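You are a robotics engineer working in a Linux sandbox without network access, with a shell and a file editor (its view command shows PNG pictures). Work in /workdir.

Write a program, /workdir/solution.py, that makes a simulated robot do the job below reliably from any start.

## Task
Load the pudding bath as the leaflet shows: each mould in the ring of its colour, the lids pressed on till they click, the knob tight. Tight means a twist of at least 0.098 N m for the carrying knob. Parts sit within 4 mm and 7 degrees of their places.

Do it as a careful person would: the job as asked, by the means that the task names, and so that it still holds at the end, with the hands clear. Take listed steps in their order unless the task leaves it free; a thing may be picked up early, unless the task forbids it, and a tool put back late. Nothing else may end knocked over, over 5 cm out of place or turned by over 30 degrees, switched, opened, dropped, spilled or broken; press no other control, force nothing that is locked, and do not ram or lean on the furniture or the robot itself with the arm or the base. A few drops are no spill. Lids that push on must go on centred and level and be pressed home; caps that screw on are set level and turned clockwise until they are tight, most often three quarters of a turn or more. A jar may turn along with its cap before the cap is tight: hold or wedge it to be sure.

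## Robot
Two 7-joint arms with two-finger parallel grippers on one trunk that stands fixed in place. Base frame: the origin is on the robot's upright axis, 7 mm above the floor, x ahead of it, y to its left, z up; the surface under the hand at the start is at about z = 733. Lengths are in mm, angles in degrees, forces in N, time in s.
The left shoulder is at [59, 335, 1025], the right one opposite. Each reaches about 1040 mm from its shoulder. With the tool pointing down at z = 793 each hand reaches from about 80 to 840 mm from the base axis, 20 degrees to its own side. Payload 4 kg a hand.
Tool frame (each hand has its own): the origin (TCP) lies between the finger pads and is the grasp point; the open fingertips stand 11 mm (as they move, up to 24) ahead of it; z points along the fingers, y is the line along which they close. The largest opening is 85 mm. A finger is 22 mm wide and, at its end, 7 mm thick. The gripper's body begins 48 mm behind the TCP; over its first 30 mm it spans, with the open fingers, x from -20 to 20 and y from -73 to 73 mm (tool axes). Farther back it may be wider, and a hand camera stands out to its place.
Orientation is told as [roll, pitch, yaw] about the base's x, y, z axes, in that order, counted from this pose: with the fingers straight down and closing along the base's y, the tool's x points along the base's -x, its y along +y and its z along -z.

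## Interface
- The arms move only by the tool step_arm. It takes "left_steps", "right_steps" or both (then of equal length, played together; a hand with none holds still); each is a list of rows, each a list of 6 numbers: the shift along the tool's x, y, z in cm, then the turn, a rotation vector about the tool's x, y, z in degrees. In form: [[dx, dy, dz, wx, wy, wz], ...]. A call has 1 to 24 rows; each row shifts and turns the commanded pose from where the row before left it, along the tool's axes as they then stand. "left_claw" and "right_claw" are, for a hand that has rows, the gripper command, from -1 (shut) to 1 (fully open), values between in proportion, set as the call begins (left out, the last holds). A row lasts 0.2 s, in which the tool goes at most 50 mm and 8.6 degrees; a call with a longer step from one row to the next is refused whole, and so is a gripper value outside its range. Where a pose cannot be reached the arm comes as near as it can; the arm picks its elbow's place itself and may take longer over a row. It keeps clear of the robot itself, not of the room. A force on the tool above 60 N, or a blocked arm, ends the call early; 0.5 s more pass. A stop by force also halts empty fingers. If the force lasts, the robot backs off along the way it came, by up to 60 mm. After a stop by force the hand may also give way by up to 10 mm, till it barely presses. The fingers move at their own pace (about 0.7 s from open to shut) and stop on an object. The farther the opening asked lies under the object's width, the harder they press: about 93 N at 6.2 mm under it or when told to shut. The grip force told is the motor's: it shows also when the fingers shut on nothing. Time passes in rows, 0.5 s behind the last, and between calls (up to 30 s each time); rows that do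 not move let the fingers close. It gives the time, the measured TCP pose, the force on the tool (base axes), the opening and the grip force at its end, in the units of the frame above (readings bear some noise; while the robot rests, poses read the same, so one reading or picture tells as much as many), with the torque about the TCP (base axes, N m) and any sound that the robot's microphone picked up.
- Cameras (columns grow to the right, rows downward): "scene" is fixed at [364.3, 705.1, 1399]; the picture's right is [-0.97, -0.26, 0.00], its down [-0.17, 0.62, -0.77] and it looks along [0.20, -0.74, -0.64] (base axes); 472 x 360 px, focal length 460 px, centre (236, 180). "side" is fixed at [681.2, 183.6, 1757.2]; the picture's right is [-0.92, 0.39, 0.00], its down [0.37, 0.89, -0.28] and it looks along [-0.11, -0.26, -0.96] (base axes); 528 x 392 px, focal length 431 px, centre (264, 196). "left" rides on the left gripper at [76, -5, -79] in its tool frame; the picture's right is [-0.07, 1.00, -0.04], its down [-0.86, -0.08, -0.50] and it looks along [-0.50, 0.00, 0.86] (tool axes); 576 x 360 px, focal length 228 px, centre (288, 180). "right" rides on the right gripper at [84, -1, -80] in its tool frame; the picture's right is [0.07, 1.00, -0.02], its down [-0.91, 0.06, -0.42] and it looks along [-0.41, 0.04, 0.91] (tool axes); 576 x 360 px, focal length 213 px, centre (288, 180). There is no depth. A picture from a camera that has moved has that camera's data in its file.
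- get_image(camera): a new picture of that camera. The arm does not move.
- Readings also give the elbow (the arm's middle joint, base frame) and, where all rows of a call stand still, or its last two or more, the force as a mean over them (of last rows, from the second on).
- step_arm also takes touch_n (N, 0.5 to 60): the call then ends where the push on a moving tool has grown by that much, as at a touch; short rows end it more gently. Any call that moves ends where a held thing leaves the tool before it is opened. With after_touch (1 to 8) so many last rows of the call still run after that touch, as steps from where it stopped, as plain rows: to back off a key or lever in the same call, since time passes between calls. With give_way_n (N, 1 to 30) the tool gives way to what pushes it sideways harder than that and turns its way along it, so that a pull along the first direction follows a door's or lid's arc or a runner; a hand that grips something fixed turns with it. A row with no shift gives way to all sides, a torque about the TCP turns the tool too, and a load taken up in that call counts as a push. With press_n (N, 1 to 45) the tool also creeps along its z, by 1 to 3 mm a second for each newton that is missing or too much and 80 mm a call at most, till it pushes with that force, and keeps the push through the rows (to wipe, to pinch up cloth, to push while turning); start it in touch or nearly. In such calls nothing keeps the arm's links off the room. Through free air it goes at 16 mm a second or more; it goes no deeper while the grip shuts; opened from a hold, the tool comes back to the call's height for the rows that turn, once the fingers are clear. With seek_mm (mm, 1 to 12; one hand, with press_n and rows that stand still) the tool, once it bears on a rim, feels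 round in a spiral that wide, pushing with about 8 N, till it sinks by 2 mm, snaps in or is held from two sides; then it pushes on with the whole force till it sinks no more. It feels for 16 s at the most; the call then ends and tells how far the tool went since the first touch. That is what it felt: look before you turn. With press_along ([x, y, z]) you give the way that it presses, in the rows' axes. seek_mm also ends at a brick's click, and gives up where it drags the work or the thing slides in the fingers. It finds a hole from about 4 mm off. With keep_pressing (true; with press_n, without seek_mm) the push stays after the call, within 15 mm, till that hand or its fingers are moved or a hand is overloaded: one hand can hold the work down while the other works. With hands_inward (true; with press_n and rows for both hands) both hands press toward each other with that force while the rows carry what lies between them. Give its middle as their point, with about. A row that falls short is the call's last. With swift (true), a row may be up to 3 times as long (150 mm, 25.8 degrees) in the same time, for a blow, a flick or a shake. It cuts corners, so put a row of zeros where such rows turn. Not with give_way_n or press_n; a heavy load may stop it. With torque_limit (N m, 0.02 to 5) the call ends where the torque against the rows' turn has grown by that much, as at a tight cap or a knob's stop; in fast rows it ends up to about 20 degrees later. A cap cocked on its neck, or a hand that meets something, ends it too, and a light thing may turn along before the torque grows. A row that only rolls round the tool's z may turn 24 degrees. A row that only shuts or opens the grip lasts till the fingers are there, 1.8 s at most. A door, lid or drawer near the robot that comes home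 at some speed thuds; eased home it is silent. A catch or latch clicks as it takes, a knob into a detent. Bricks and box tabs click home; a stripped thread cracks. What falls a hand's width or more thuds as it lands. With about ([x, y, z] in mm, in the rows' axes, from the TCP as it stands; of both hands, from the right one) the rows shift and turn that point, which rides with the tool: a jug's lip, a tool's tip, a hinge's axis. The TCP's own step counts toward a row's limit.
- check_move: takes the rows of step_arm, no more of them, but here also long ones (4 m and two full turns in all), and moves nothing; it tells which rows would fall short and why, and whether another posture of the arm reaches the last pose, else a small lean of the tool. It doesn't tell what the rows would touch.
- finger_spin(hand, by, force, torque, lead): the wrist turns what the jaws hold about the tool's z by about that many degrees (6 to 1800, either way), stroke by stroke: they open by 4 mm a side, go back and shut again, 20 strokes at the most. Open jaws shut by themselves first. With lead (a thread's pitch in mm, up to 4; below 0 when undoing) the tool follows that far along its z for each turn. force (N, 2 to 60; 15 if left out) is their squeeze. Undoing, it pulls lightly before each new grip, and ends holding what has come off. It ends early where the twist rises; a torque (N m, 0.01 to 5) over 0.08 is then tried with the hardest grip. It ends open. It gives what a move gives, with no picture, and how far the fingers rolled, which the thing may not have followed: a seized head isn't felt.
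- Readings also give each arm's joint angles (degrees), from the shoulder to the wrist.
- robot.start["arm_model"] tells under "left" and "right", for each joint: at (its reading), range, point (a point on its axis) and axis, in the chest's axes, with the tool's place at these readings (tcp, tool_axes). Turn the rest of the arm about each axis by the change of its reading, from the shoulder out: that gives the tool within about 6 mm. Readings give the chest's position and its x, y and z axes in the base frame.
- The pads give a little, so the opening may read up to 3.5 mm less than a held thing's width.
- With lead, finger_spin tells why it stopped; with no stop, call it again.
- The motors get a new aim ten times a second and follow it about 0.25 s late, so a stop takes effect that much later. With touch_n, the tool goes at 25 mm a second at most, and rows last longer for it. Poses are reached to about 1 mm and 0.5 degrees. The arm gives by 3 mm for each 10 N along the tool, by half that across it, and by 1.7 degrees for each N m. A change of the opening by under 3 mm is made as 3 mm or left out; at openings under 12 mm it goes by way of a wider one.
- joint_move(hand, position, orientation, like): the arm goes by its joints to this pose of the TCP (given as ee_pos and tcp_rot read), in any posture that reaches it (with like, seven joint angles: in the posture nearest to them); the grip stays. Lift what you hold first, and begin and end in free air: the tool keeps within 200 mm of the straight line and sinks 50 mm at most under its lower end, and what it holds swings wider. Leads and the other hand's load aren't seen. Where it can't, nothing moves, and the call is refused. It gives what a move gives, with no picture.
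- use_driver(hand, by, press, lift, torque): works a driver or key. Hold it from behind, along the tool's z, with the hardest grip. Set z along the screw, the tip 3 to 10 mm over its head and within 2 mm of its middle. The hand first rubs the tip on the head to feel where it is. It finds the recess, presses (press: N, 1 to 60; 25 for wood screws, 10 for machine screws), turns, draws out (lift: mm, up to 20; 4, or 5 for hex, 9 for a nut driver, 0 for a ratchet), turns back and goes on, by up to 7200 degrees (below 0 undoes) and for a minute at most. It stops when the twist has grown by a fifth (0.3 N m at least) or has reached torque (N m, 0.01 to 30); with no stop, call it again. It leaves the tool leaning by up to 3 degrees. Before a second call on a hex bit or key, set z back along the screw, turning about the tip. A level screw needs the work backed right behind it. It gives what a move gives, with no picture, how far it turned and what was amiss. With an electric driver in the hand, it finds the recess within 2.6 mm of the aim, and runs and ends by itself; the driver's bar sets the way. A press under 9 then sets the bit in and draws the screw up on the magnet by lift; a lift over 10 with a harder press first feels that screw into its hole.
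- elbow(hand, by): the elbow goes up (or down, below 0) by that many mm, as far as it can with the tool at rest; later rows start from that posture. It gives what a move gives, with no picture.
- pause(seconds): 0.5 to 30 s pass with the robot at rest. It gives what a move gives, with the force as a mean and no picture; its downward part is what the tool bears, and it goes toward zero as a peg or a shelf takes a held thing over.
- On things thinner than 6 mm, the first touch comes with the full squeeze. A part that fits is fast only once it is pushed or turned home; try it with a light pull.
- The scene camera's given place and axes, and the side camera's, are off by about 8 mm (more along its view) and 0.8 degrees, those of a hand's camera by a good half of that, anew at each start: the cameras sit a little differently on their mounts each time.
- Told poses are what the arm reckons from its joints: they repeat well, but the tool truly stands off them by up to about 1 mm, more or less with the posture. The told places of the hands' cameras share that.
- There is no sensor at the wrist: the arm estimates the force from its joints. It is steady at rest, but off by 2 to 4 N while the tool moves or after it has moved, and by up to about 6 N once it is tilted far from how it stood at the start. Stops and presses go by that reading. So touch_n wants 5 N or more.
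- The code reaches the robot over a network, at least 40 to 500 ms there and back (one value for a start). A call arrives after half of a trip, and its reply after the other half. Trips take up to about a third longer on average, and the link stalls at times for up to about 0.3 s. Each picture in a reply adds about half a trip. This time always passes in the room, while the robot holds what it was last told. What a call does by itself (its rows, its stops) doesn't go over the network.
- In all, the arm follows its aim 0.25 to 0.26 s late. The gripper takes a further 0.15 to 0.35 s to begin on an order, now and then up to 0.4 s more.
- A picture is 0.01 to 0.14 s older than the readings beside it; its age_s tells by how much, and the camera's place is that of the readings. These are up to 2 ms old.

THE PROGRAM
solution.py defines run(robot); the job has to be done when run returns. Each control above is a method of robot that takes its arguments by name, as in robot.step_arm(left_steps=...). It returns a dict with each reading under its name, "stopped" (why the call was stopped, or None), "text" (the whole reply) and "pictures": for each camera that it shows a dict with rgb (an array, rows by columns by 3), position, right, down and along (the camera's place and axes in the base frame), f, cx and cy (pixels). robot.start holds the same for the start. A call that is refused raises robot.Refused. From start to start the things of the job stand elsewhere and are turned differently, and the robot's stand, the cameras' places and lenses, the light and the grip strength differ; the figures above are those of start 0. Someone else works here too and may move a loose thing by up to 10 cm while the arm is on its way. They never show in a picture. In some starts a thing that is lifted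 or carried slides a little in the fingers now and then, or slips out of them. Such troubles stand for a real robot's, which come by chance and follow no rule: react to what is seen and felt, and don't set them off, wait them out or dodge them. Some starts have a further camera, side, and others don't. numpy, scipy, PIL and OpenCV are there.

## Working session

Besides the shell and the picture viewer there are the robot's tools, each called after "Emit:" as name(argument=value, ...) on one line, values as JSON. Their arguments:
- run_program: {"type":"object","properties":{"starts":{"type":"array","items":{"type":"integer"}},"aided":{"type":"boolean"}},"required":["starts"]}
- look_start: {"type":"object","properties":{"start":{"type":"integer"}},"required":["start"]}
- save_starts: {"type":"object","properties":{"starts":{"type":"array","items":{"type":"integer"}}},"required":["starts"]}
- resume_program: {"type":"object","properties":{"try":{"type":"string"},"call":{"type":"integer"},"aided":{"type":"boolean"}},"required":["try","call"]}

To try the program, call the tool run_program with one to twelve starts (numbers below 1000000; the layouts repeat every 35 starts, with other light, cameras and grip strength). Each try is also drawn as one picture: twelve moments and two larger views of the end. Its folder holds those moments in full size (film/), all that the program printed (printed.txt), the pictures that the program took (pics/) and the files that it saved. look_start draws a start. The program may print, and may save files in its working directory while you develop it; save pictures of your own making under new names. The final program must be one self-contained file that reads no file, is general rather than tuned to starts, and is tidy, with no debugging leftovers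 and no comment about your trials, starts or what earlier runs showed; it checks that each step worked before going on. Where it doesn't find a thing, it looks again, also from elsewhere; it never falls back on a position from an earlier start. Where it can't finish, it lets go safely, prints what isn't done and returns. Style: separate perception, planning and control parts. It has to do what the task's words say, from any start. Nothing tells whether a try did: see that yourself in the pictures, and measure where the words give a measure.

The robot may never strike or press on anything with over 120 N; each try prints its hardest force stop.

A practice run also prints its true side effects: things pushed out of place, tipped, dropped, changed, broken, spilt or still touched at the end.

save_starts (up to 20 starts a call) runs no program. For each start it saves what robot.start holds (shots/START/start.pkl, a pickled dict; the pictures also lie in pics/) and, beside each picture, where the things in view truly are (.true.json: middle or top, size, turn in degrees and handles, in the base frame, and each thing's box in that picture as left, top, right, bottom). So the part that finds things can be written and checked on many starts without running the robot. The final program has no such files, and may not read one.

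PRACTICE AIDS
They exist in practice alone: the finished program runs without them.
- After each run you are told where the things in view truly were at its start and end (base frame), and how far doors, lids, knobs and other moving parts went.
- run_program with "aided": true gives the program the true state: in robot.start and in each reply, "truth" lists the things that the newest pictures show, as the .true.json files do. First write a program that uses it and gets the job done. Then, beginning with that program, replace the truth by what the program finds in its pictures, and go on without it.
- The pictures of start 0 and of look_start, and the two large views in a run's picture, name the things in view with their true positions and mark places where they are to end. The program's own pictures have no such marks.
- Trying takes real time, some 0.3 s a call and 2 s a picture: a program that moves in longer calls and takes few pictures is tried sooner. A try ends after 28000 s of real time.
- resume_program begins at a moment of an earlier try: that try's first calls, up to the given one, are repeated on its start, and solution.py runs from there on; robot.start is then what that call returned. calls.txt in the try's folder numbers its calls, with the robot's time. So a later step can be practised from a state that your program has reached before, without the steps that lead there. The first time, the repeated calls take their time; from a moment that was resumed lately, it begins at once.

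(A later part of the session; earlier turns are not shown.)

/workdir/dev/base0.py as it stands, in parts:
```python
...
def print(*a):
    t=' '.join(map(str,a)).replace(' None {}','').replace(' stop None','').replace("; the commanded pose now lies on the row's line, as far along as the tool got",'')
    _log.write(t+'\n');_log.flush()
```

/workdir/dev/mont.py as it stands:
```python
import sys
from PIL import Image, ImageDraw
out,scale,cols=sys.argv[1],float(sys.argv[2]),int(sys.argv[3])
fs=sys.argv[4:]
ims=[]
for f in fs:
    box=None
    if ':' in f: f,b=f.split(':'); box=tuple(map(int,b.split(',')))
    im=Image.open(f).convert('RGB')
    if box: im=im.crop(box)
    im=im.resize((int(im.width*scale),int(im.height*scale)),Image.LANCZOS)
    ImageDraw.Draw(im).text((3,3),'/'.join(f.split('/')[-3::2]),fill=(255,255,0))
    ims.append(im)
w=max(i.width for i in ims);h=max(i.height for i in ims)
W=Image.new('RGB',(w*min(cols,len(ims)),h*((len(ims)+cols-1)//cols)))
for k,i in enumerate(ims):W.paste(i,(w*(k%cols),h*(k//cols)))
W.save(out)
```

```bash
cd /workdir && cat dev/summ.txt | head -150; cat solution.py
```

```text
== 0 ['scene', 'right', 'left', 'side'] [504.0, 203.7, 1014.1] [508.2, -189.7, 1002.5] [ 364.3  705.1 1399. ]
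    black iron pan [628.0, 10.0, 752.0] [330.0, 88.0, 38.0] -79.0 0 [733.0, 770.0] 
    blue pudding mould [509.0, 135.0, 756.0] [49.0, 49.0, 47.0] -50.0 0 [733.0, 780.0] 
    carrying knob [806.0, -259.0, 746.0] [30.0, 30.0, 26.0] -172.0 0 [733.0, 759.0] 
    green pudding mould [399.0, 92.0, 756.0] [49.0, 49.0, 47.0] 169.0 0 [733.0, 780.0] 
    lime pick [587.0, -363.0, 768.0] [30.0, 6.0, 60.0] -57.0 4 [737.0, 799.0] 
    lime pick [635.0, -331.0, 768.0] [30.0, 6.0, 60.0] -57.0 4 [737.0, 799.0] 
    lime pick [682.0, -300.0, 768.0] [30.0, 6.0, 60.0] -57.0 4 [737.0, 799.0] 
    mould lid [511.0, -168.0, 745.0] [56.0, 56.0, 24.0] 150.0 0 [733.0, 757.0] 
    mould lid [527.0, 289.0, 745.0] [56.0, 56.0, 24.0] -3.0 0 [733.0, 757.0] 
    mould lid [540.0, -86.0, 745.0] [56.0, 56.0, 24.0] 82.0 0 [733.0, 757.0] 
    mould lid [657.0, 248.0, 745.0] [56.0, 56.0, 24.0] 160.0 0 [733.0, 757.0] 
    mould rack [752.0, -40.0, 778.0] [283.0, 68.0, 91.0] 95.0 0 [733.0, 824.0] 
    red pudding mould [581.0, -268.0, 756.0] [49.0, 49.0, 47.0] -68.0 0 [733.0, 780.0] 
    tasting spoon [616.0, -407.0, 781.0] [19.0, 7.0, 87.0] -57.0 0 [738.0, 825.0] 
    tasting spoon [664.0, -376.0, 781.0] [19.0, 7.0, 87.0] -57.0 0 [738.0, 825.0] 
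    yellow pudding mould [433.0, -20.0, 756.0] [49.0, 49.0, 47.0] -83.0 0 [733.0, 780.0] 
== 1 ['scene', 'right', 'left', 'side'] [530.1, 120.0, 1000.7] [524.7, -343.1, 1021.1] [ 356.9 -873.5 1444.9]
    black iron pan [650.0, -139.0, 753.0] [330.0, 88.0, 38.0] -88.0 0 [734.0, 772.0] 
    blue pudding mould [480.0, -402.0, 758.0] [49.0, 49.0, 47.0] 151.0 0 [734.0, 781.0] 
    carrying knob [581.0, 99.0, 747.0] [30.0, 30.0, 26.0] 101.0 0 [734.0, 760.0] 
    green pudding mould [478.0, -224.0, 758.0] [49.0, 49.0, 47.0] -93.0 0 [734.0, 781.0] 
    lime pick [535.0, -468.0, 767.0] [28.0, 6.0, 57.0] -98.0 4 [738.0, 797.0] 
    lime pick [589.0, -476.0, 767.0] [28.0, 6.0, 57.0] -98.0 4 [738.0, 797.0] 
    lime pick [642.0, -484.0, 767.0] [28.0, 6.0, 57.0] -98.0 4 [738.0, 797.0] 
    mould lid [455.0, 85.0, 747.0] [56.0, 56.0, 24.0] -6.0 0 [734.0, 759.0] 
    mould lid [535.0, -288.0, 747.0] [56.0, 56.0, 24.0] 176.0 0 [734.0, 759.0] 
    mould lid [645.0, -369.0, 747.0] [56.0, 56.0, 24.0] -97.0 0 [734.0, 759.0] 
    mould lid [840.0, -399.0, 747.0] [56.0, 56.0, 24.0] 18.0 0 [734.0, 759.0] 
    mould rack [769.0, -223.0, 780.0] [283.0, 68.0, 91.0] -97.0 0 [734.0, 825.0] 
    red pudding mould [547.0, -157.0, 758.0] [49.0, 49.0, 47.0] -1.0 0 [734.0, 781.0] 
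    tasting spoon [529.0, -518.0, 780.0] [18.0, 7.0, 82.0] -99.0 0 [739.0, 821.0] 
    tasting spoon [582.0, -526.0, 780.0] [18.0, 7.0, 82.0] -99.0 0 [739.0, 821.0] 
    yellow pudding mould [753.0, 66.0, 758.0] [49.0, 49.0, 47.0] 178.0 0 [734.0, 781.0] 
== 2 ['scene', 'right', 'left', 'side'] [461.8, 287.0, 1078.9] [450.0, -92.9, 1048.8] [ 154.5 -862.4 1584.7]
    black iron pan [594.0, 108.0, 766.0] [326.0, 87.0, 37.0] -85.0 0 [747.0, 784.0] 
    blue pudding mould [430.0, 195.0, 770.0] [48.0, 48.0, 46.0] 115.0 0 [747.0, 793.0] 
    carrying knob [859.0, -116.0, 760.0] [30.0, 30.0, 25.0] -39.0 0 [747.0, 773.0] 
    green pudding mould [371.0, 290.0, 770.0] [48.0, 48.0, 46.0] -5.0 0 [747.0, 793.0] 
    lime pick [648.0, -235.0, 782.0] [30.0, 6.0, 60.0] -82.0 4 [751.0, 813.0] 
    lime pick [704.0, -227.0, 782.0] [30.0, 6.0, 60.0] -82.0 4 [751.0, 813.0] 
    mould lid [526.0, -186.0, 759.0] [55.0, 55.0, 24.0] 106.0 0 [747.0, 771.0] 
    mould lid [550.0, 362.0, 759.0] [55.0, 55.0, 24.0] -67.0 0 [747.0, 771.0] 
    mould lid [703.0, -110.0, 759.0] [55.0, 55.0, 24.0] 53.0 0 [747.0, 771.0] 
    mould lid [733.0, 375.0, 759.0] [55.0, 55.0, 24.0] 93.0 0 [747.0, 771.0] 
    mould rack [752.0, 146.0, 792.0] [280.0, 67.0, 90.0] -84.0 0 [747.0, 837.0] 
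    orange pudding pot [569.0, -379.0, 772.0] [46.0, 46.0, 49.0] -27.0 0 [747.0, 796.0] 
    red pudding mould [503.0, 58.0, 770.0] [48.0, 48.0, 46.0] 2.0 0 [747.0, 793.0] 
    tasting spoon [656.0, -287.0, 795.0] [19.0, 7.0, 87.0] -82.0 0 [752.0, 839.0] 
    tasting spoon [713.0, -279.0, 795.0] [19.0, 7.0, 87.0] -82.0 0 [752.0, 839.0] 
    yellow pudding mould [507.0, -29.0, 770.0] [48.0, 48.0, 46.0] 164.0 0 [747.0, 793.0] 
== 3 ['scene', 'right', 'left', 'side'] [446.4, 107.6, 1066.5] [482.9, -249.3, 1014.2] [ 164.   888.6 1580.6]
    black iron pan [698.0, 3.0, 771.0] [370.0, 99.0, 42.0] -90.0 0 [750.0, 792.0] 
    blue pudding mould [553.0, 160.0, 776.0] [55.0, 55.0, 53.0] 118.0 0 [750.0, 802.0] 
    carrying knob [662.0, -289.0, 764.0] [34.0, 34.0, 29.0] -116.0 0 [750.0, 779.0] 
    green pudding mould [496.0, -105.0, 776.0] [55.0, 55.0, 53.0] -21.0 0 [750.0, 802.0] 
    lime pick [647.0, -376.0, 783.0] [28.0, 6.0, 58.0] -80.0 3 [754.0, 812.0] 
    lime pick [699.0, -368.0, 783.0] [28.0, 6.0, 58.0] -80.0 4 [753.0, 813.0] 
    lime pick [754.0, -358.0, 783.0] [28.0, 6.0, 58.0] -80.0 3 [754.0, 813.0] 
    mould lid [601.0, -86.0, 763.0] [63.0, 63.0, 27.0] -50.0 0 [750.0, 777.0] 
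    mould lid [641.0, 231.0, 763.0] [63.0, 63.0, 27.0] 90.0 0 [750.0, 777.0] 
    mould lid [748.0, -258.0, 763.0] [63.0, 63.0, 27.0] -31.0 0 [750.0, 777.0] 
    mould lid [782.0, 275.0, 763.0] [63.0, 63.0, 27.0] -169.0 0 [750.0, 777.0] 
    mould rack [838.0, -49.0, 801.0] [318.0, 76.0, 102.0] -79.0 0 [750.0, 852.0] 
    red pudding mould [533.0, -187.0, 776.0] [55.0, 55.0, 53.0] -176.0 0 [750.0, 802.0] 
    tasting spoon [655.0, -428.0, 796.0] [19.0, 7.0, 84.0] -80.0 0 [754.0, 838.0] 
    tasting spoon [709.0, -419.0, 796.0] [19.0, 7.0, 84.0] -80.0 0 [754.0, 838.0] 
    yellow pudding mould [545.0, 78.0, 776.0] [55.0, 55.0, 53.0] -77.0 0 [750.0, 802.0] 
== 4 ['scene', 'right', 'left', 'side'] [538.6, 73.2, 1059.7] [451.9, -301.6, 1041.5] [ 933.7 -540.7 1641. ]
    black iron pan [670.0, -91.0, 768.0] [356.0, 95.0, 41.0] -91.0 0 [747.0, 788.0] 
    blue pudding mould [405.0, -63.0, 773.0] [53.0, 53.0, 51.0] 159.0 0 [747.0, 798.0] 
    carrying knob [693.0, -350.0, 761.0] [32.0, 32.0, 28.0] -6.0 0 [747.0, 775.0] 
    green pudding mould [526.0, -30.0, 773.0] [53.0, 53.0, 51.0] -1.0 0 [747.0, 798.0] 
    lime pick [609.0, -438.0, 780.0] [28.0, 6.0, 57.0] -86.0 4 [751.0, 810.0] 
    lime pick [663.0, -435.0, 780.0] [28.0, 6.0, 57.0] -86.0 4 [751.0, 810.0] 
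    lime pick [717.0, -432.0, 780.0] [28.0, 6.0, 57.0] -86.0 4 [751.0, 810.0] 
    mould lid [437.0, 107.0, 761.0] [60.0, 60.0, 26.0] -33.0 0 [747.0, 774.0] 
    mould lid [784.0, -282.0, 761.0] [60.0, 60.0, 26.0] -17.0 0 [747.0, 774.0] 
    mould lid [784.0, 164.0, 761.0] [60.0, 60.0, 26.0] -180.0 0 [747.0, 774.0] 
    mould lid [821.0, -378.0, 761.0] [60.0, 60.0, 26.0] 46.0 0 [747.0, 774.0] 
    mould rack [774.0, -56.0, 797.0] [306.0, 73.0, 98.0] -90.0 0 [747.0, 846.0] 
    red pudding mould [525.0, -119.0, 773.0] [53.0, 53.0, 51.0] 145.0 0 [747.0, 798.0] 
    tasting spoon [613.0, -488.0, 793.0] [18.0, 7.0, 82.0] -86.0 0 [752.0, 834.0] 
    tasting spoon [667.0, -485.0, 793.0] [18.0, 7.0, 82.0] -86.0 0 [752.0, 834.0] 
    yellow pudding mould [517.0, -251.0, 773.0] [53.0, 53.0, 51.0] 85.0 0 [747.0, 798.0] 
== 5 ['scene', 'right', 'left', 'side'] [479.6, 254.9, 1066.6] [482.0, -251.0, 1081.2] [ 347.6 -720.7 1403.7]
    black iron pan [683.0, 43.0, 757.0] [333.0, 89.0, 38.0] -97.0 0 [738.0, 776.0] 
    blue pudding mould [564.0, -159.0, 762.0] [49.0, 49.0, 47.0] 28.0 0 [738.0, 785.0] 
    carrying knob [590.0, -39.0, 751.0] [30.0, 30.0, 26.0] -8.0 0 [738.0, 764.0] 
    green pudding mould [672.0, -184.0, 762.0] [49.0, 49.0, 47.0] 72.0 0 [738.0, 785.0] 
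    lime pick [587.0, -339.0, 772.0] [29.0, 6.0, 58.0] -96.0 4 [742.0, 802.0] 
    lime pick [642.0, -344.0, 772.0] [29.0, 6.0, 58.0] -96.0 4 [742.0, 802.0] 
    lime pick [697.0, -350.0, 772.0] [29.0, 6.0, 58.0] -96.0 4 [742.0, 802.0] 
    mould lid [431.0, 199.0, 750.0] [56.0, 56.0, 25.0] 1.0 0 [738.0, 763.0] 
    mould lid [471.0, -73.0, 750.0] [56.0, 56.0, 25.0] 139.0 0 [738.0, 763.0] 
    mould lid [562.0, 207.0, 750.0] [56.0, 56.0, 25.0] 75.0 0 [738.0, 763.0] 
    mould lid [588.0, -234.0, 750.0] [56.0, 56.0, 25.0] -109.0 0 [738.0, 763.0] 
    mould rack [789.0, 8.0, 784.0] [285.0, 68.0, 92.0] -99.0 0 [738.0, 830.0] 
    red pudding mould [448.0, 19.0, 762.0] [49.0, 49.0, 47.0] -11.0 0 [738.0, 785.0] 
    tasting spoon [583.0, -390.0, 785.0] [19.0, 7.0, 84.0] -96.0 0 [743.0, 827.0] 
    tasting spoon [638.0, -396.0, 785.0] [19.0, 7.0, 84.0] -96.0 0 [743.0, 827.0] 
    yellow pudding mould [584.0, 50.0, 762.0] [49.0, 49.0, 47.0] 91.0 0 [738.0, 785.0] 
== 6 ['scene', 'right', 'left', 'side'] [519.3, 159.1, 1032.7] [504.0, -203.3, 1011.7] [ 124.5  918.8 1623.6]
    black iron pan [641.0, 24.0, 760.0] [327.0, 87.0, 37.0] -80.0 0 [741.0, 778.0] 
    blue pudding mould [378.0, -68.0, 764.0] [48.0, 48.0, 46.0] 70.0 0 [741.0, 788.0] 
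    carrying knob [529.0, 25.0, 754.0] [30.0, 30.0, 26.0] 78.0 0 [741.0, 767.0] 
    green pudding mould [493.0, -160.0, 764.0] [48.0, 48.0, 46.0] -171.0 0 [741.0, 788.0] 
    lime pick [573.0, -290.0, 774.0] [28.0, 6.0, 57.0] -118.0 3 [745.0, 803.0] 
    lime pick [621.0, -316.0, 774.0] [28.0, 6.0, 57.0] -118.0 3 [745.0, 803.0] 
    lime pick [669.0, -341.0, 774.0] [28.0, 6.0, 57.0] -118.0 3 [745.0, 803.0] 
    mould lid [496.0, 169.0, 753.0] [55.0, 55.0, 24.0] 94.0 0 [741.0, 765.0] 
    mould lid [508.0, -90.0, 753.0] [55.0, 55.0, 24.0] 34.0 0 [741.0, 765.0] 
    mould lid [689.0, -205.0, 753.0] [55.0, 55.0, 24.0] 146.0 0 [741.0, 765.0] 
    mould lid [739.0, 217.0, 753.0] [55.0, 55.0, 24.0] -153.0 0 [741.0, 765.0] 
    mould rack [757.0, 21.0, 786.0] [281.0, 67.0, 90.0] -85.0 0 [741.0, 831.0] 
    red pudding mould [445.0, 55.0, 764.0] [48.0, 48.0, 46.0] 95.0 0 [741.0, 788.0] 
    tasting spoon [548.0, -338.0, 787.0] [18.0, 7.0, 82.0] -118.0 0 [746.0, 828.0] 
    tasting spoon [596.0, -363.0, 787.0] [18.0, 7.0, 82.0] -118.0 0 [746.0, 828.0] 
    yellow pudding mould [629.0, 284.0, 764.0] [48.0, 48.0, 46.0] 29.0 0 [741.0, 788.0] 
== 7 ['scene', 'right', 'left', 'side'] [435.9, 146.3, 1095.4] [423.4, -179.4, 1072.9] [ 390.6 -706.4 1368. ]
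    black iron pan [677.0, 49.0, 767.0] [360.0, 96.0, 41.0] -99.0 0 [746.0, 787.0] 
    blue pudding mould [527.0, 65.0, 772.0] [53.0, 53.0, 51.0] -90.0 0 [746.0, 797.0] 
    carrying knob [545.0, 272.0, 760.0] [33.0, 33.0, 28.0] 148.0 0 [746.0, 774.0] 
    green pudding mould [509.0, 167.0, 772.0] [53.0, 53.0, 51.0] -149.0 0 [746.0, 797.0] 
    lime pick [647.0, -268.0, 781.0] [29.0, 6.0, 60.0] -120.0 3 [750.0, 811.0] 
    lime pick [694.0, -299.0, 781.0] [29.0, 6.0, 60.0] -120.0 3 [750.0, 811.0] 
    mould lid [510.0, -115.0, 759.0] [61.0, 61.0, 27.0] -128.0 0 [746.0, 773.0] 
    mould lid [532.0, -241.0, 759.0] [61.0, 61.0, 27.0] -5.0 0 [746.0, 773.0] 
    mould lid [763.0, -190.0, 759.0] [61.0, 61.0, 27.0] 116.0 0 [746.0, 773.0] 
    mould lid [777.0, 270.0, 759.0] [61.0, 61.0, 27.0] -150.0 0 [746.0, 773.0] 
    mould rack [813.0, 30.0, 796.0] [309.0, 74.0, 99.0] -90.0 0 [746.0, 845.0] 
    red pudding mould [831.0, -242.0, 772.0] [53.0, 53.0, 51.0] -89.0 0 [746.0, 797.0] 
    spoon caddy [683.0, -320.0, 756.0] [101.0, 156.0, 20.0] -120.0 0 [746.0, 766.0] 
    tasting spoon [619.0, -317.0, 794.0] [19.0, 7.0, 86.0] -120.0 0 [751.0, 837.0] 
    tasting spoon [668.0, -345.0, 794.0] [19.0, 7.0, 86.0] -120.0 0 [751.0, 837.0] 
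    yellow pudding mould [464.0, -35.0, 772.0] [53.0, 53.0, 51.0] 122.0 0 [746.0, 797.0] 
== 8 ['scene', 'right', 'left', 'side'] [493.2, 228.3, 1067.3] [419.8, -188.5, 1069.1] [ 800.9 -704.5 1828.2]
    black iron pan [661.0, -6.0, 761.0] [328.0, 88.0, 37.0] -84.0 0 [742.0, 780.0] 
    blue pudding mould [631.0, 263.0, 766.0] [48.0, 48.0, 47.0] 170.0 0 [742.0, 789.0] 
    carrying knob [767.0, 277.0, 755.0] [30.0, 30.0, 26.0] 29.0 0 [743.0, 768.0] 
    green pudding mould [442.0, -151.0, 766.0] [48.0, 48.0, 47.0] 42.0 0 [742.0, 789.0] 
    lime pick [640.0, -382.0, 775.0] [28.0, 6.0, 56.0] -78.0 3 [746.0, 804.0] 
    lime pick [693.0, -371.0, 775.0] [28.0, 6.0, 56.0] -78.0 4 [746.0, 804.0] 
    mould lid [445.0, -18.0, 755.0] [56.0, 56.0, 24.0] 74.0 0 [742.0, 767.0] 
    mould lid [517.0, 128.0, 755.0] [56.0, 56.0, 24.0] -132.0 0 [742.0, 767.0] 
    mould lid [553.0, -99.0, 755.0] [56.0, 56.0, 24.0] 10.0 0 [742.0, 767.0] 
    mould lid [656.0, -237.0, 755.0] [56.0, 56.0, 24.0] -66.0 0 [742.0, 767.0] 
    mould rack [755.0, 4.0, 788.0] [282.0, 67.0, 90.0] -83.0 0 [742.0, 833.0] 
    red pudding mould [535.0, -6.0, 766.0] [48.0, 48.0, 47.0] -100.0 0 [742.0, 789.0] 
    tasting spoon [651.0, -434.0, 788.0] [18.0, 6.0, 81.0] -78.0 0 [747.0, 829.0] 
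import numpy as np, pickle
from scipy.spatial.transform import Rotation as Rot
R0=np.diag([-1.,1,-1])
def rmat(rpy): return Rot.from_euler('xyz',rpy,degrees=True).as_matrix()@R0
class Arm:
    def __init__(s,robot,h):
        s.r=robot; s.h=h; s.last=robot.start
    @property
    def p(s): return np.array(s.last[s.h+'_ee_pos'])
    @property
    def R(s): return rmat(s.last[s.h+'_tcp_rot'])
    def rows(s,p,R,step=40,rstep=8,p0=None,Ra=None):
        p0=s.p if p0 is None else p0; Ra=s.R if Ra is None else Ra
        rv=Rot.from_matrix(Ra.T@R).as_rotvec(degrees=True)
        n=int(max(1,np.ceil(np.linalg.norm(p-p0)/step),np.ceil(np.linalg.norm(rv)/rstep)))
        out=[];Rc=Ra
        for i in range(n):
            out.append(list(map(float,np.r_[Rc.T@(p-p0)/n/10,rv/n])))
            Rc=Rc@Rot.from_rotvec(rv/n,degrees=True).as_matrix()
        return out
    def step(s,rows,claw=None,**k):
        for i in range(0,len(rows),24):
            a={s.h+'_steps':rows[i:i+24]}
            if claw is not None:a[s.h+'_claw']=claw
            s.last=s.r.step_arm(**a,**k)
            if s.last['stopped']:break
        s.show()
        return s.last
    def show(s):
        l=s.last;h=s.h
        print('  ',h,'t',l['t'],l[h+'_ee_pos'],l[h+'_tcp_rot'],'F',l[h+'_ft_force'],'M',l[h+'_moment'],'gap',l[h+'_finger_gap'],l[h+'_grasp_force'],[x for x in l['text'].split('\n') if not x.startswith(('left_','right_','chest','t:')) and 'joints allow' not in x])
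    def go(s,p,rpy=None,claw=None,step=40,**k):
        R=s.R if rpy is None else rmat(rpy)
        print('go',np.round(p,1),rpy,claw,k)
        return s.step(s.rows(np.array(p,float),R,step),claw,**k)
    def pic(s):
        return s.r.get_image(camera=s.h)
def ori(yaw,tilt=0):
    # tilt>0: the fingers lean toward the camera's side (camera rises)
    return Rot.from_euler('z',yaw,degrees=True).as_matrix()@R0@Rot.from_euler('y',tilt,degrees=True).as_matrix()
def goy(A,p,yaw,tilt=0,claw=None,step=40,settle=2,**k):
    p=np.array(p,float); p0=A.p; Ra=A.R
    y0=np.degrees(np.arctan2(-Ra[0,1],Ra[1,1])); c=150 if A.h=='left' else -150
    y0=(y0-c+180)%360-180+c
    t0=np.degrees(np.arcsin(Ra[2,0]))
    n=int(max(1,np.ceil(np.linalg.norm(p-p0)/step),np.ceil(np.hypot(yaw-y0,tilt-t0)/7.8)))
    rows=[];Rc=Ra
    for i in range(1,n+1):
        Rn=ori(y0+(yaw-y0)*i/n,t0+(tilt-t0)*i/n)
        rows.append(list(map(float,np.r_[Rc.T@(p-p0)/n/10,Rot.from_matrix(Rc.T@Rn).as_rotvec(degrees=True)])));Rc=Rn
    print('goy',np.round(p,1),yaw,tilt,claw,k)
    return A.step(rows+[[0.]*6]*settle,claw,**k)
def cl(g): return float(np.clip(g/42.5-1,-1,1))
Z=[[0.]*6]
def T(last,name):
    return [t for t in last['truth'] if t['name']==name]
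def pt(last,*names):
    for t in last['truth']:
        if any(n in t['name'] for n in names): print('     TRUE',t['name'],t['centre'],t['yaw'],t['tilt'],t['foot_top_z'],{a:b for a,b in t.items() if a not in('name','centre','size','yaw','tilt','foot_top_z','box')} or '')
VV=[]
def pic(A):
    r=A.pic(); VV.append((A.h,r['pictures'][A.h],{k:v for k,v in A.last.items() if k!='pictures'})); pickle.dump(VV,open('views.pkl','wb')); return r
_log=open('log.txt','w')
def print(*a):
    t=' '.join(map(str,a)).replace(' None {}','').replace(' stop None','').replace("; the commanded pose now lies on the row's line, as far along as the tool got",'')
    _log.write(t+'\n');_log.flush()
def run(robot):
    L=Arm(robot,'left');R=Arm(robot,'right');A=R
    def turn(deg,d=(0,0,0),settle=3,**k):
        print('turn',deg,d)
        return A.step([list(map(float,np.r_[A.R.T@np.array(d)/10,0,0,deg]))]+Z*settle,**k)
    A.step(Z,cl(24))
    for i in range(6): turn(-.5)
    pt(pic(A),'knob','rack','pan')
    for i in range(4): turn(0,(-.5,2.5,0));pt(pic(A),'rack')
    for i in range(7): turn(0,(.5,-2.5,0));pt(pic(A),'rack')
    turn(0,(-1.5,7.5,0))
    pt(pic(A),'knob','rack','pan')
    for i in range(16):
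        turn(.7)
        if i%4==3:pt(pic(A),'knob','rack','pan')
    A.step(Z,cl(45))
    goy(A,[628,10,920],-150,0);pic(A)
    goy(A,[600,10,900],-170,28);pic(A)
    goy(A,[628,10,880],-170,0);pic(A)
    goy(A,[628,10,880],-80,0);pic(A)
```

View /workdir/start0/pics/000_side.png

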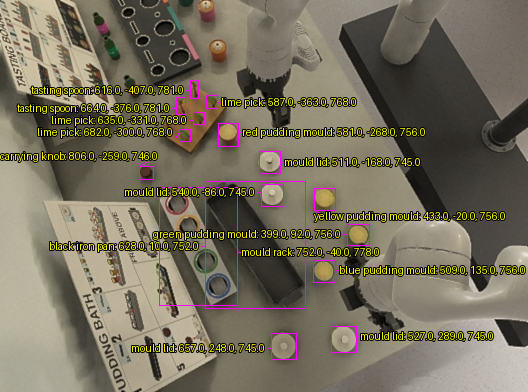

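```bash
cd /workdir && ls shots/1/pics runs/005_start0 runs/005_start0/pics | head -80; python dev/mont.py dev/a.png 1 3 shots/{1,3,4,9}/pics/000_{left,right,scene}.png; cat shots/1/pics/000_left.json; cat shots/1/pics/000_scene.true.json | head -c 1500
```

```text
runs/005_start0:
calls.txt
film
film.png
pics
printed.txt
solution.py
views.pkl

runs/005_start0/pics:
000_left.json
000_left.png
000_right.json
000_right.png
000_scene.json
000_scene.png
000_side.json
000_side.png
004_right.json
004_right.png
006_right.json
006_right.png
008_right.json
008_right.png
011_right.json
011_right.png
013_right.json
013_right.png
014_scene.json
014_scene.png
016_right.json
016_right.png
021_right.json
021_right.png
023_right.json
023_right.png
027_left.json
027_left.png
030_left.json
030_left.png
032_left.json
032_left.png
034_left.json
034_left.png
037_left.json
037_left.png
039_left.json
039_left.png
041_left.json
041_left.png
042_scene.json
042_scene.png
044_left.json
044_left.png
046_left.json
046_left.png
050_left.json
050_left.png
052_left.json
052_left.png
055_left.json
055_left.png
057_left.json
057_left.png
060_left.json
060_left.png
062_left.json
062_left.png
064_left.json
064_left.png
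065_scene.json
065_scene.png
067_left.json
067_left.png
069_left.json
069_left.png
074_right.json
074_right.png
076_right.json
076_right.png
{"position": [452.7, 117.1, 1081.4], "right": [0.0452, 0.9971, 0.0613], "down": [0.9205, -0.0654, 0.3852], "along": [0.3881, 0.039, -0.9208], "f": 225.7, "cx": 288.0, "cy": 180.0, "age_s": 0.045}{"time_s": 0.0, "things": [{"name": "black iron pan", "centre": [650.0, -139.0, 753.0], "size": [330.0, 88.0, 38.0], "yaw": -88.0, "tilt": 0, "foot_top_z": [734.0, 772.0], "box": [233, 153, 313, 250]}, {"name": "mould rack", "centre": [769.0, -223.0, 780.0], "size": [283.0, 68.0, 91.0], "yaw": -97.0, "tilt": 0, "foot_top_z": [734.0, 825.0], "box": [300, 171, 369, 265]}, {"name": "red pudding mould", "centre": [547.0, -157.0, 758.0], "size": [49.0, 49.0, 47.0], "yaw": -1.0, "tilt": 0, "foot_top_z": [734.0, 781.0], "box": [218, 196, 240, 223]}, {"name": "yellow pudding mould", "centre": [753.0, 66.0, 758.0], "size": [49.0, 49.0, 47.0], "yaw": 178.0, "tilt": 0, "foot_top_z": [734.0, 781.0], "box": [271, 130, 289, 153]}, {"name": "green pudding mould", "centre": [478.0, -224.0, 758.0], "size": [49.0, 49.0, 47.0], "yaw": -93.0, "tilt": 0, "foot_top_z": [734.0, 781.0], "box": [194, 222, 217, 251]}, {"name": "blue pudding mould", "centre": [480.0, -402.0, 758.0], "size": [49.0, 49.0, 47.0], "yaw": 151.0, "tilt": 0, "foot_top_z": [734.0, 781.0], "box": [216, 287, 243, 322]}, {"name": "mould lid", "centre": [455.0, 85.0, 747.0], "size": [56.0, 56.0, 24.0], "yaw": -6.0, "tilt": 0, "foot_top_z": [734.0, 759.0], "box": [161, 154, 182, 170]}, {"name": "mould lid", "centre": [535.0, -288.0, 747.0], "size": [56.0, 56.0, 24.0], "yaw": 176.0, "tilt": 0, "foot_top_z": [734.0, 759.0], "box": [227, 249, 254, 272]}, {"name": "mould lid", "centre": [645.0, -369.0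, 747.0], "size": [56.0, 56.0, 24.0
```

View /workdir/dev/a.png

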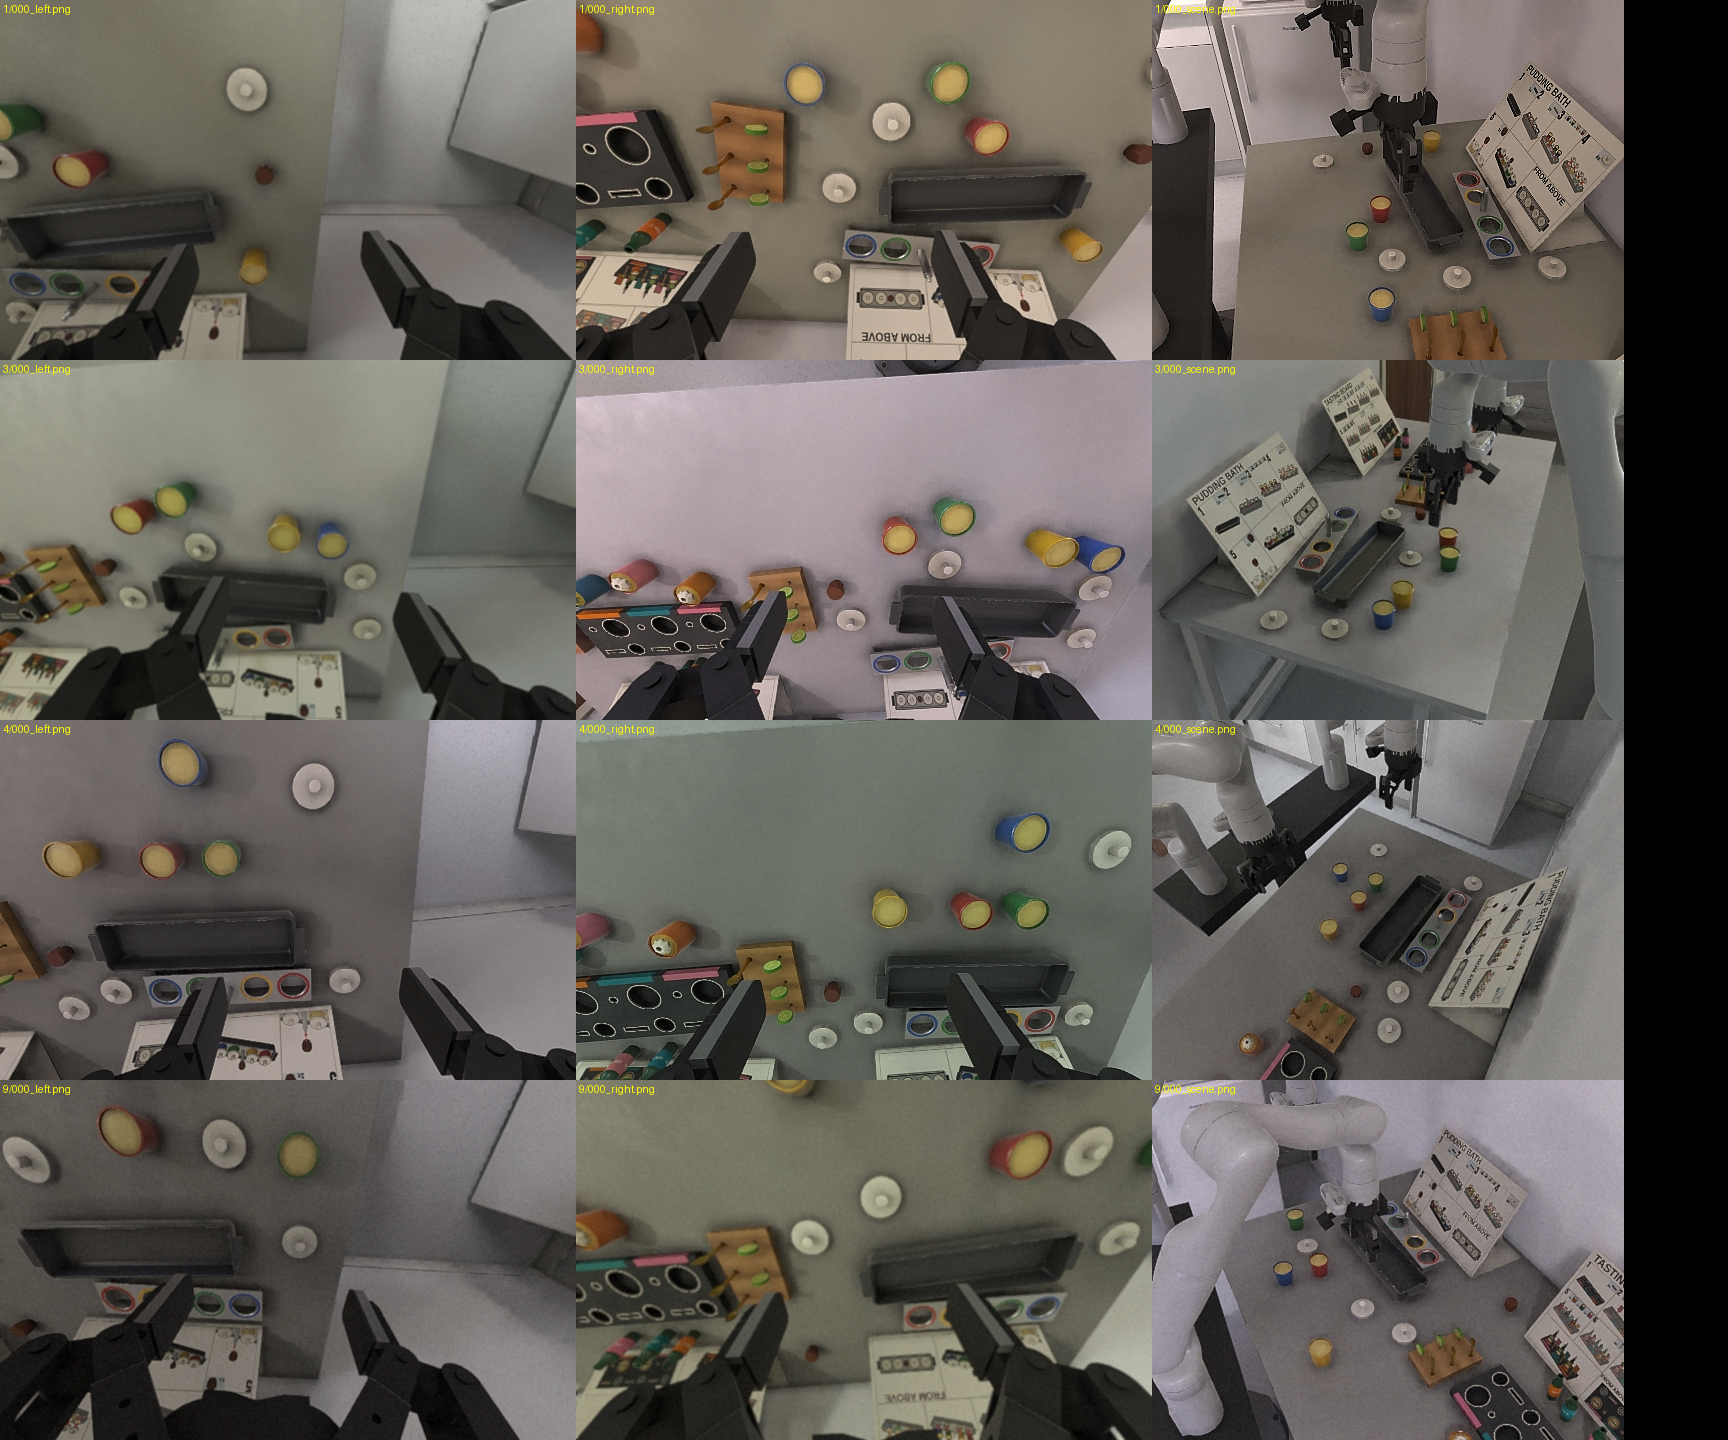

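```bash
cd /workdir && df -h . | tail -1; cut -c1-230 runs/006_start0/log.txt 2>/dev/null | sed -n 1,60p || true; ls runs/006_start0; python -c "
import pickle
s=pickle.load(open('shots/0/start.pkl','rb'))
print(s['arm_model']['left'])
for i in range(20):
    s=pickle.load(open(f'shots/{i}/start.pkl','rb'));print(s['left_joint angles'][6],s['right_joint angles'][6],s['left_tcp_rot'][2],end=' | ')
"
```

```text
/dev/vda        252G  1.7G   80G   2% /
[{'name': 'leaflet', 'centre': [907.0, 18.0, 859.0], 'size': [398.0, 183.0, 252.0], 'yaw': -86.0, 'tilt': 0, 'foot_top_z': [733.0, 984.0]}]
goy [ 511. -168.  850.] -79 0 -0.17647058823529416 {}
   right t 123.3 [510.8, -168.2, 851.3] [0.0, 0.1, -78.9] F [0.1, 1.1, -0.8] M [-0.28, 0.04, 0.15] gap 35.1 0.1 []
goy [ 511. -168.  767.] -79 0
   right t 126.2 [510.7, -167.9, 766.1] [-0.2, -0.2, -79.2] F [-0.1, 0.8, 0.3] M [-0.11, -0.05, 0.18] gap 35.1 0.0 []
   right t 128.3 [510.8, -167.9, 766.4] [-0.2, -0.2, -79.2] F [0.0, 0.6, 0.5] M [-0.09, -0.04, 0.18] gap 15.3 92.4 []
goy [ 511. -168.  860.] -79 0
   right t 130.3 [510.2, -168.0, 859.9] [0.1, -0.3, -79.2] F [0.4, 0.1, -1.4] M [-0.06, 0.03, 0.15] gap 15.3 93.1 []
goy [651.5 -99.  860. ] -79 0
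   right t 132.7 [652.2, -99.1, 859.6] [0.2, 0.4, -78.7] F [-1.4, -0.1, 0.4] M [-0.03, -0.12, 0.1] gap 15.3 93.1 []
goy [651.5 -99.  835. ] -79 0
   right t 134.3 [651.5, -98.9, 835.1] [-0.2, -0.2, -79.0] F [-0.2, 0.9, 0.3] M [-0.16, -0.02, 0.13] gap 15.3 92.8 []
goy [651.5 -99.  810. ] -79 0 None {'touch_n': 5}
   right t 137.1 [651.2, -98.3, 821.0] [-0.2, -0.2, -79.0] F [-0.6, 1.0, 2.0] M [-0.18, -0.07, 0.28] gap 15.3 92.4 ["stopped in row 10 (right hand): the force on the tool changed by as much as was asked"]
     TRUE mould lid [527.0, 289.0, 745.0] -3.0 0 [733.0, 757.0] 
     TRUE mould lid [657.0, 248.0, 745.0] 160.0 0 [733.0, 757.0] 
     TRUE mould lid [540.0, -86.0, 745.0] 82.0 0 [733.0, 757.0] 
     TRUE mould lid [652.0, -98.0, 800.0] 150.0 0 [787.0, 812.0] 
   right t 139.4 [652.0, -98.3, 819.8] [-0.1, -0.2, -79.0] F [-11.2, -4.9, 39.7] M [-0.36, 0.58, 0.28] gap 15.3 92.7 ['heard: snap']
     TRUE mould lid [527.0, 289.0, 745.0] -3.0 0 [733.0, 757.0] 
     TRUE mould lid [657.0, 248.0, 745.0] 160.0 0 [733.0, 757.0] 
     TRUE mould lid [540.0, -86.0, 745.0] 82.0 0 [733.0, 757.0] 
     TRUE mould lid [653.0, -98.0, 798.0] 150.0 0 [786.0, 811.0] 
   right t 141.7 [652.3, -98.3, 819.8] [-0.2, -0.2, -79.0] F [-0.4, 0.6, 1.2] M [-0.06, -0.11, 0.17] gap 30.0 0.0 []
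goy [651.5 -99.  880. ] -79 0
   right t 143.5 [650.2, -100.0, 852.6] [0.3, 0.3, -79.0] F [-1.5, 0.6, -2.2] M [-0.09, -0.09, 0.06] gap 30.0 0.1 []
     TRUE mould lid [527.0, 289.0, 745.0] -3.0 0 [733.0, 757.0] 
     TRUE mould lid [657.0, 248.0, 745.0] 160.0 0 [733.0, 757.0] 
     TRUE mould lid [540.0, -86.0, 745.0] 82.0 0 [733.0, 757.0] 
     TRUE mould lid [652.0, -99.0, 798.0] 150.0 0 [786.0, 811.0] 
goy [540. -86. 850.] -259 0 -0.17647058823529416 {}
   right t 150.0 [540.4, -85.1, 849.8] [0.0, -0.1, 100.7] F [0.3, 0.5, -0.4] M [-0.21, 0.03, 0.17] gap 34.8 0.0 []
goy [540. -86. 767.] -259 0
   right t 152.9 [539.4, -86.5, 767.1] [0.1, -0.1, 101.2] F [0.2, -0.5, 1.5] M [0.07, 0.02, 0.21] gap 34.8 0.0 []
   right t 155.0 [539.7, -86.8, 767.4] [0.0, 0.2, 101.2] F [0.2, -0.4, 0.7] M [0.01, 0.03, 0.23] gap 15.3 74.7 []
goy [540. -86. 860.] -259 0
   right t 157.1 [540.1, -85.7, 859.9] [0.0, 0.2, 101.2] F [0.4, 0.1, -2.0] M [-0.08, 0.13, 0.11] gap 15.3 74.8 []
goy [638.5 -36.  860. ] -259 0
   right t 159.0 [638.5, -36.9, 859.1] [0.1, -0.2, 100.7] F [-0.5, 0.1, -0.5] M [-0.17, -0.05, 0.21] gap 15.3 74.7 []
goy [638.5 -36.  835. ] -259 0
   right t 160.7 [638.6, -35.4, 835.4] [0.2, -0.2, 101.2] F [-0.1, 0.6, 0.8] M [-0.2, -0.12, 0.02] gap 15.3 75.0 []
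goy [638.5 -36.  810. ] -259 0 None {'touch_n': 5}
   right t 162.9 [639.1, -35.8, 825.2] [-0.4, -0.2, 101.2] F [1.5, 0.5, 1.8] M [-0.17, 0.09, 0.12] gap 15.3 74.6 ["stopped in row 8 (right hand): the force on the tool changed by as much as was asked"]
     TRUE mould lid [527.0, 289.0, 745.0] -3.0 0 [733.0, 757.0] 
     TRUE mould lid [657.0, 248.0, 745.0] 160.0 0 [733.0, 757.0] 
     TRUE mould lid [640.0, -35.0, 803.0] 82.0 1 [790.0, 816.0] 
     TRUE mould lid [652.0, -99.0, 798.0] 150.0 0 [786.0, 811.0] 
   right t 164.3 [639.1, -35.8, 825.2] [-0.4, -0.2, 101.2] F [1.6, 0.7, 1.5] M [-0.15, 0.1, 0.11] gap 30.0 0.2 []
     TRUE mould lid [527.0, 289.0, 745.0] -3.0 0 [733.0, 757.0] 
     TRUE mould lid [657.0, 248.0, 745.0] 160.0 0 [733.0, 757.0] 
     TRUE mould lid [640.0, -36.0, 800.0] 82.0 0 [787.0, 812.0] 
     TRUE mould lid [652.0, -99.0, 798.0] 150.0 0 [786.0, 811.0] 
goy [638.5 -36.  850. ] -259 0
   right t 165.7 [638.3, -35.8, 850.4] [0.1, 0.3, 100.7] F [-0.2, -0.1, -0.7] M [-0.1, 0.01, 0.07] gap 30.0 0.1 []
   right t 166.9 [638.3, -35.8, 850.3] [0.1, 0.3, 100.7] F [-0.3, -0.2, -0.6] M [-0.09, -0.02, 0.07] gap 3.9 0.5 []
goy [638.5 -36.  820. ] -259 0 None {'touch_n': 5}
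   right t 169.5 [638.5, -35.5, 835.5] [0.1, 0.3, 100.7] F [-0.2, -0.1, 0.7] M [-0.1, -0.09, 0.14] gap 2.1 1.0 ["stopped in row 10 (right hand): the force on the tool changed by as much as was asked"]
   right t 171.3 [638.3, -35.9, 835.2] [-0.2, 0.1, 100.7] F [-0.4, 0.0, 3.6] M [-0.02, -0.01, 0.04] gap 0.0 27.2 []
   right t 172.9 [638.6, -35.7, 835.1] [0.0, 0.0, 100.7] F [-0.4, 0.0, 6.1] M [0.02, -0.05, 0.05] gap 0.0 82.7 []
   right t 174.1 [639.0, -35.5, 835.0] [0.0, 0.0, 100.7] F [-2.0, -0.9, 8.6] M [0.03, 0.0, 0.05] gap 0.0 82.5 []
calls.txt
film
film.png
log.txt
pics
printed.txt
solution.py
views.pkl
{'at': [-12.43, 28.91, -45.08, 83.19, 20.61, 76.34, 146.06], 'range': [[-175.0, 175.0], [-126.0, 126.0], [-175.0, 175.0], [2.0, 145.0], [-175.0, 175.0], [-117.0, 117.0], [-175.0, 175.0]], 'point': [[60.0, 330.0, -128.4], [58.8, 335.2, 0.0], [156.8, 363.4, 184.2], [253.2, 380.0, 370.5], [418.4, 261.7, 323.7], [503.8, 204.2, 298.8], [503.8, 203.9, 131.4]], 'axis': [[0.0, 0.0, -1.0], [-0.2152, 0.9766, 0.0], [0.472, 0.104, 0.8754], [0.4534, 0.823, -0.3423], [0.8067, -0.5422, -0.235], [0.5578, 0.83, -0.0001], [0.0009, -0.0007, -1.0]], 'slides': [False, False, False, False, False, False, False], 'tcp': [504.0, 203.8, -10.7], 'tool_axes': [[-1.0, -0.0006, -0.0009], [-0.0006, 1.0, -0.0007], [0.0009, -0.0007, -1.0]]}
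146.1 143.5 0.0 | 140.9 -150.7 0.0 | 149.2 141.5 0.1 | 142.0 151.1 0.0 | 142.7 137.5 0.0 | 161.1 143.6 0.0 | 140.7 141.4 -0.1 | 143.0 142.0 0.0 | 150.2 142.7 0.0 | 144.9 146.1 0.0 | 142.7 135.1 0.0 | 147.1 139.8 0.0 | 147.2 140.6 0.0 | 162.5 145.5 -0.1 | 145.6 139.4 0.1 | 142.8 142.9 0.0 | 136.9 141.0 -0.1 | 138.3 139.7 0.0 | 143.0 148.9 0.0 | 144.5 141.9 0.0 | 
```

```bash
cd /workdir && cut -c1-260 runs/009_start0/log.txt | sed -n 1,24p; python - <<'E'
import json,glob
for i in range(20):
    d={}
    for f in glob.glob(f'shots/{i}/pics/*.true.json'):
        for t in json.load(open(f))['things']:
            if 'leaflet' in t['name'] or 'bottle' in t['name']: d[(t['name'],tuple(t['centre']))]=t
    if d: print(i,[(t['name'],t['centre'],t['size'],t['yaw']) for t in d.values()])
E
```

```text
turn 170 8 {'press_n': 5, 'torque_limit': 0.15}
   right t 312.8 [628.2, 9.7, 860.4] [0.0, 0.7, 109.7] F [2.1, 1.1, 3.5] M [0.03, 0.04, 0.3] gap 30.0 56.0 []
     TRUE mould rack [630.0, 8.0, 784.0] 102.0 0 [738.0, 829.0] 
     TRUE carrying knob [630.0, 8.0, 838.0] 18.0 0 [825.0, 851.0] 
   right t 314.5 [628.2, 9.7, 860.4] [0.0, 0.7, 109.7] F [1.4, -0.3, -1.2] M [0.03, 0.14, 0.3] gap 40.5 0.1 []
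goy [629.3   7.3 859. ] -75 7
   right t 319.8 [628.9, 6.1, 854.2] [-0.1, 6.7, -75.0] F [0.8, 0.5, 0.4] M [-0.05, 0.04, 0.14] gap 40.5 0.0 []
   right t 321.2 [628.6, 5.9, 854.3] [0.0, 6.7, -75.0] F [2.8, 1.3, 0.5] M [0.03, 0.03, 0.13] gap 30.0 24.6 []
turn 170 8.1 {'torque_limit': 0.12}
   right t 327.9 [628.0, 9.0, 853.5] [0.1, 6.3, 115.3] F [-1.4, 4.0, -1.6] M [0.09, 0.01, 0.02] gap 30.0 24.8 []
     TRUE black iron pan [628.0, 10.0, 752.0] -79.0 0 [733.0, 770.0] 
     TRUE mould rack [630.0, 7.0, 784.0] 101.0 0 [738.0, 829.0] 
     TRUE carrying knob [630.0, 7.0, 838.0] -152.0 0 [825.0, 851.0] 
   right t 329.4 [628.1, 8.9, 853.7] [0.1, 6.3, 115.2] F [0.1, 0.2, -1.5] M [-0.22, -0.05, -0.03] gap 39.9 0.0 []
goy [629.3   7.3 858.4] -75 7
   right t 334.5 [630.1, 4.4, 858.8] [-0.1, 6.9, -75.1] F [0.1, -0.6, -0.3] M [-0.03, -0.04, -0.08] gap 39.9 0.3 []
   right t 335.7 [629.9, 4.3, 859.1] [-0.1, 6.9, -75.1] F [-1.0, -1.2, -1.1] M [0.03, -0.04, -0.1] gap 29.7 15.1 []
turn 170 8.1 {'torque_limit': 0.12}
   right t 336.6 [629.3, 4.2, 858.9] [0.0, 6.9, -79.9] F [-0.6, 0.6, -1.1] M [-0.1, -0.04, 0.14] gap 29.7 15.3 ['stopped in row 2 (right hand): the torque grew by the amount asked; the commanded pose is now the measured one']
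     TRUE black iron pan [628.0, 10.0, 752.0] -79.0 0 [733.0, 770.0] 
     TRUE mould rack [630.0, 7.0, 784.0] 101.0 0 [738.0, 829.0] 
     TRUE carrying knob [630.0, 7.0, 838.0] -157.0 0 [825.0, 851.0] 
   right t 338.3 [629.2, 4.2, 858.9] [0.0, 6.9, -79.9] F [-0.2, 0.3, -1.2] M [-0.08, -0.06, 0.16] gap 29.7 15.2 []
   right t 339.4 [629.3, 4.2, 858.9] [0.0, 6.9, -79.9] F [0.7, 0.5, -1.4] M [-0.08, 0.02, 0.18] gap 39.6 0.3 []
```

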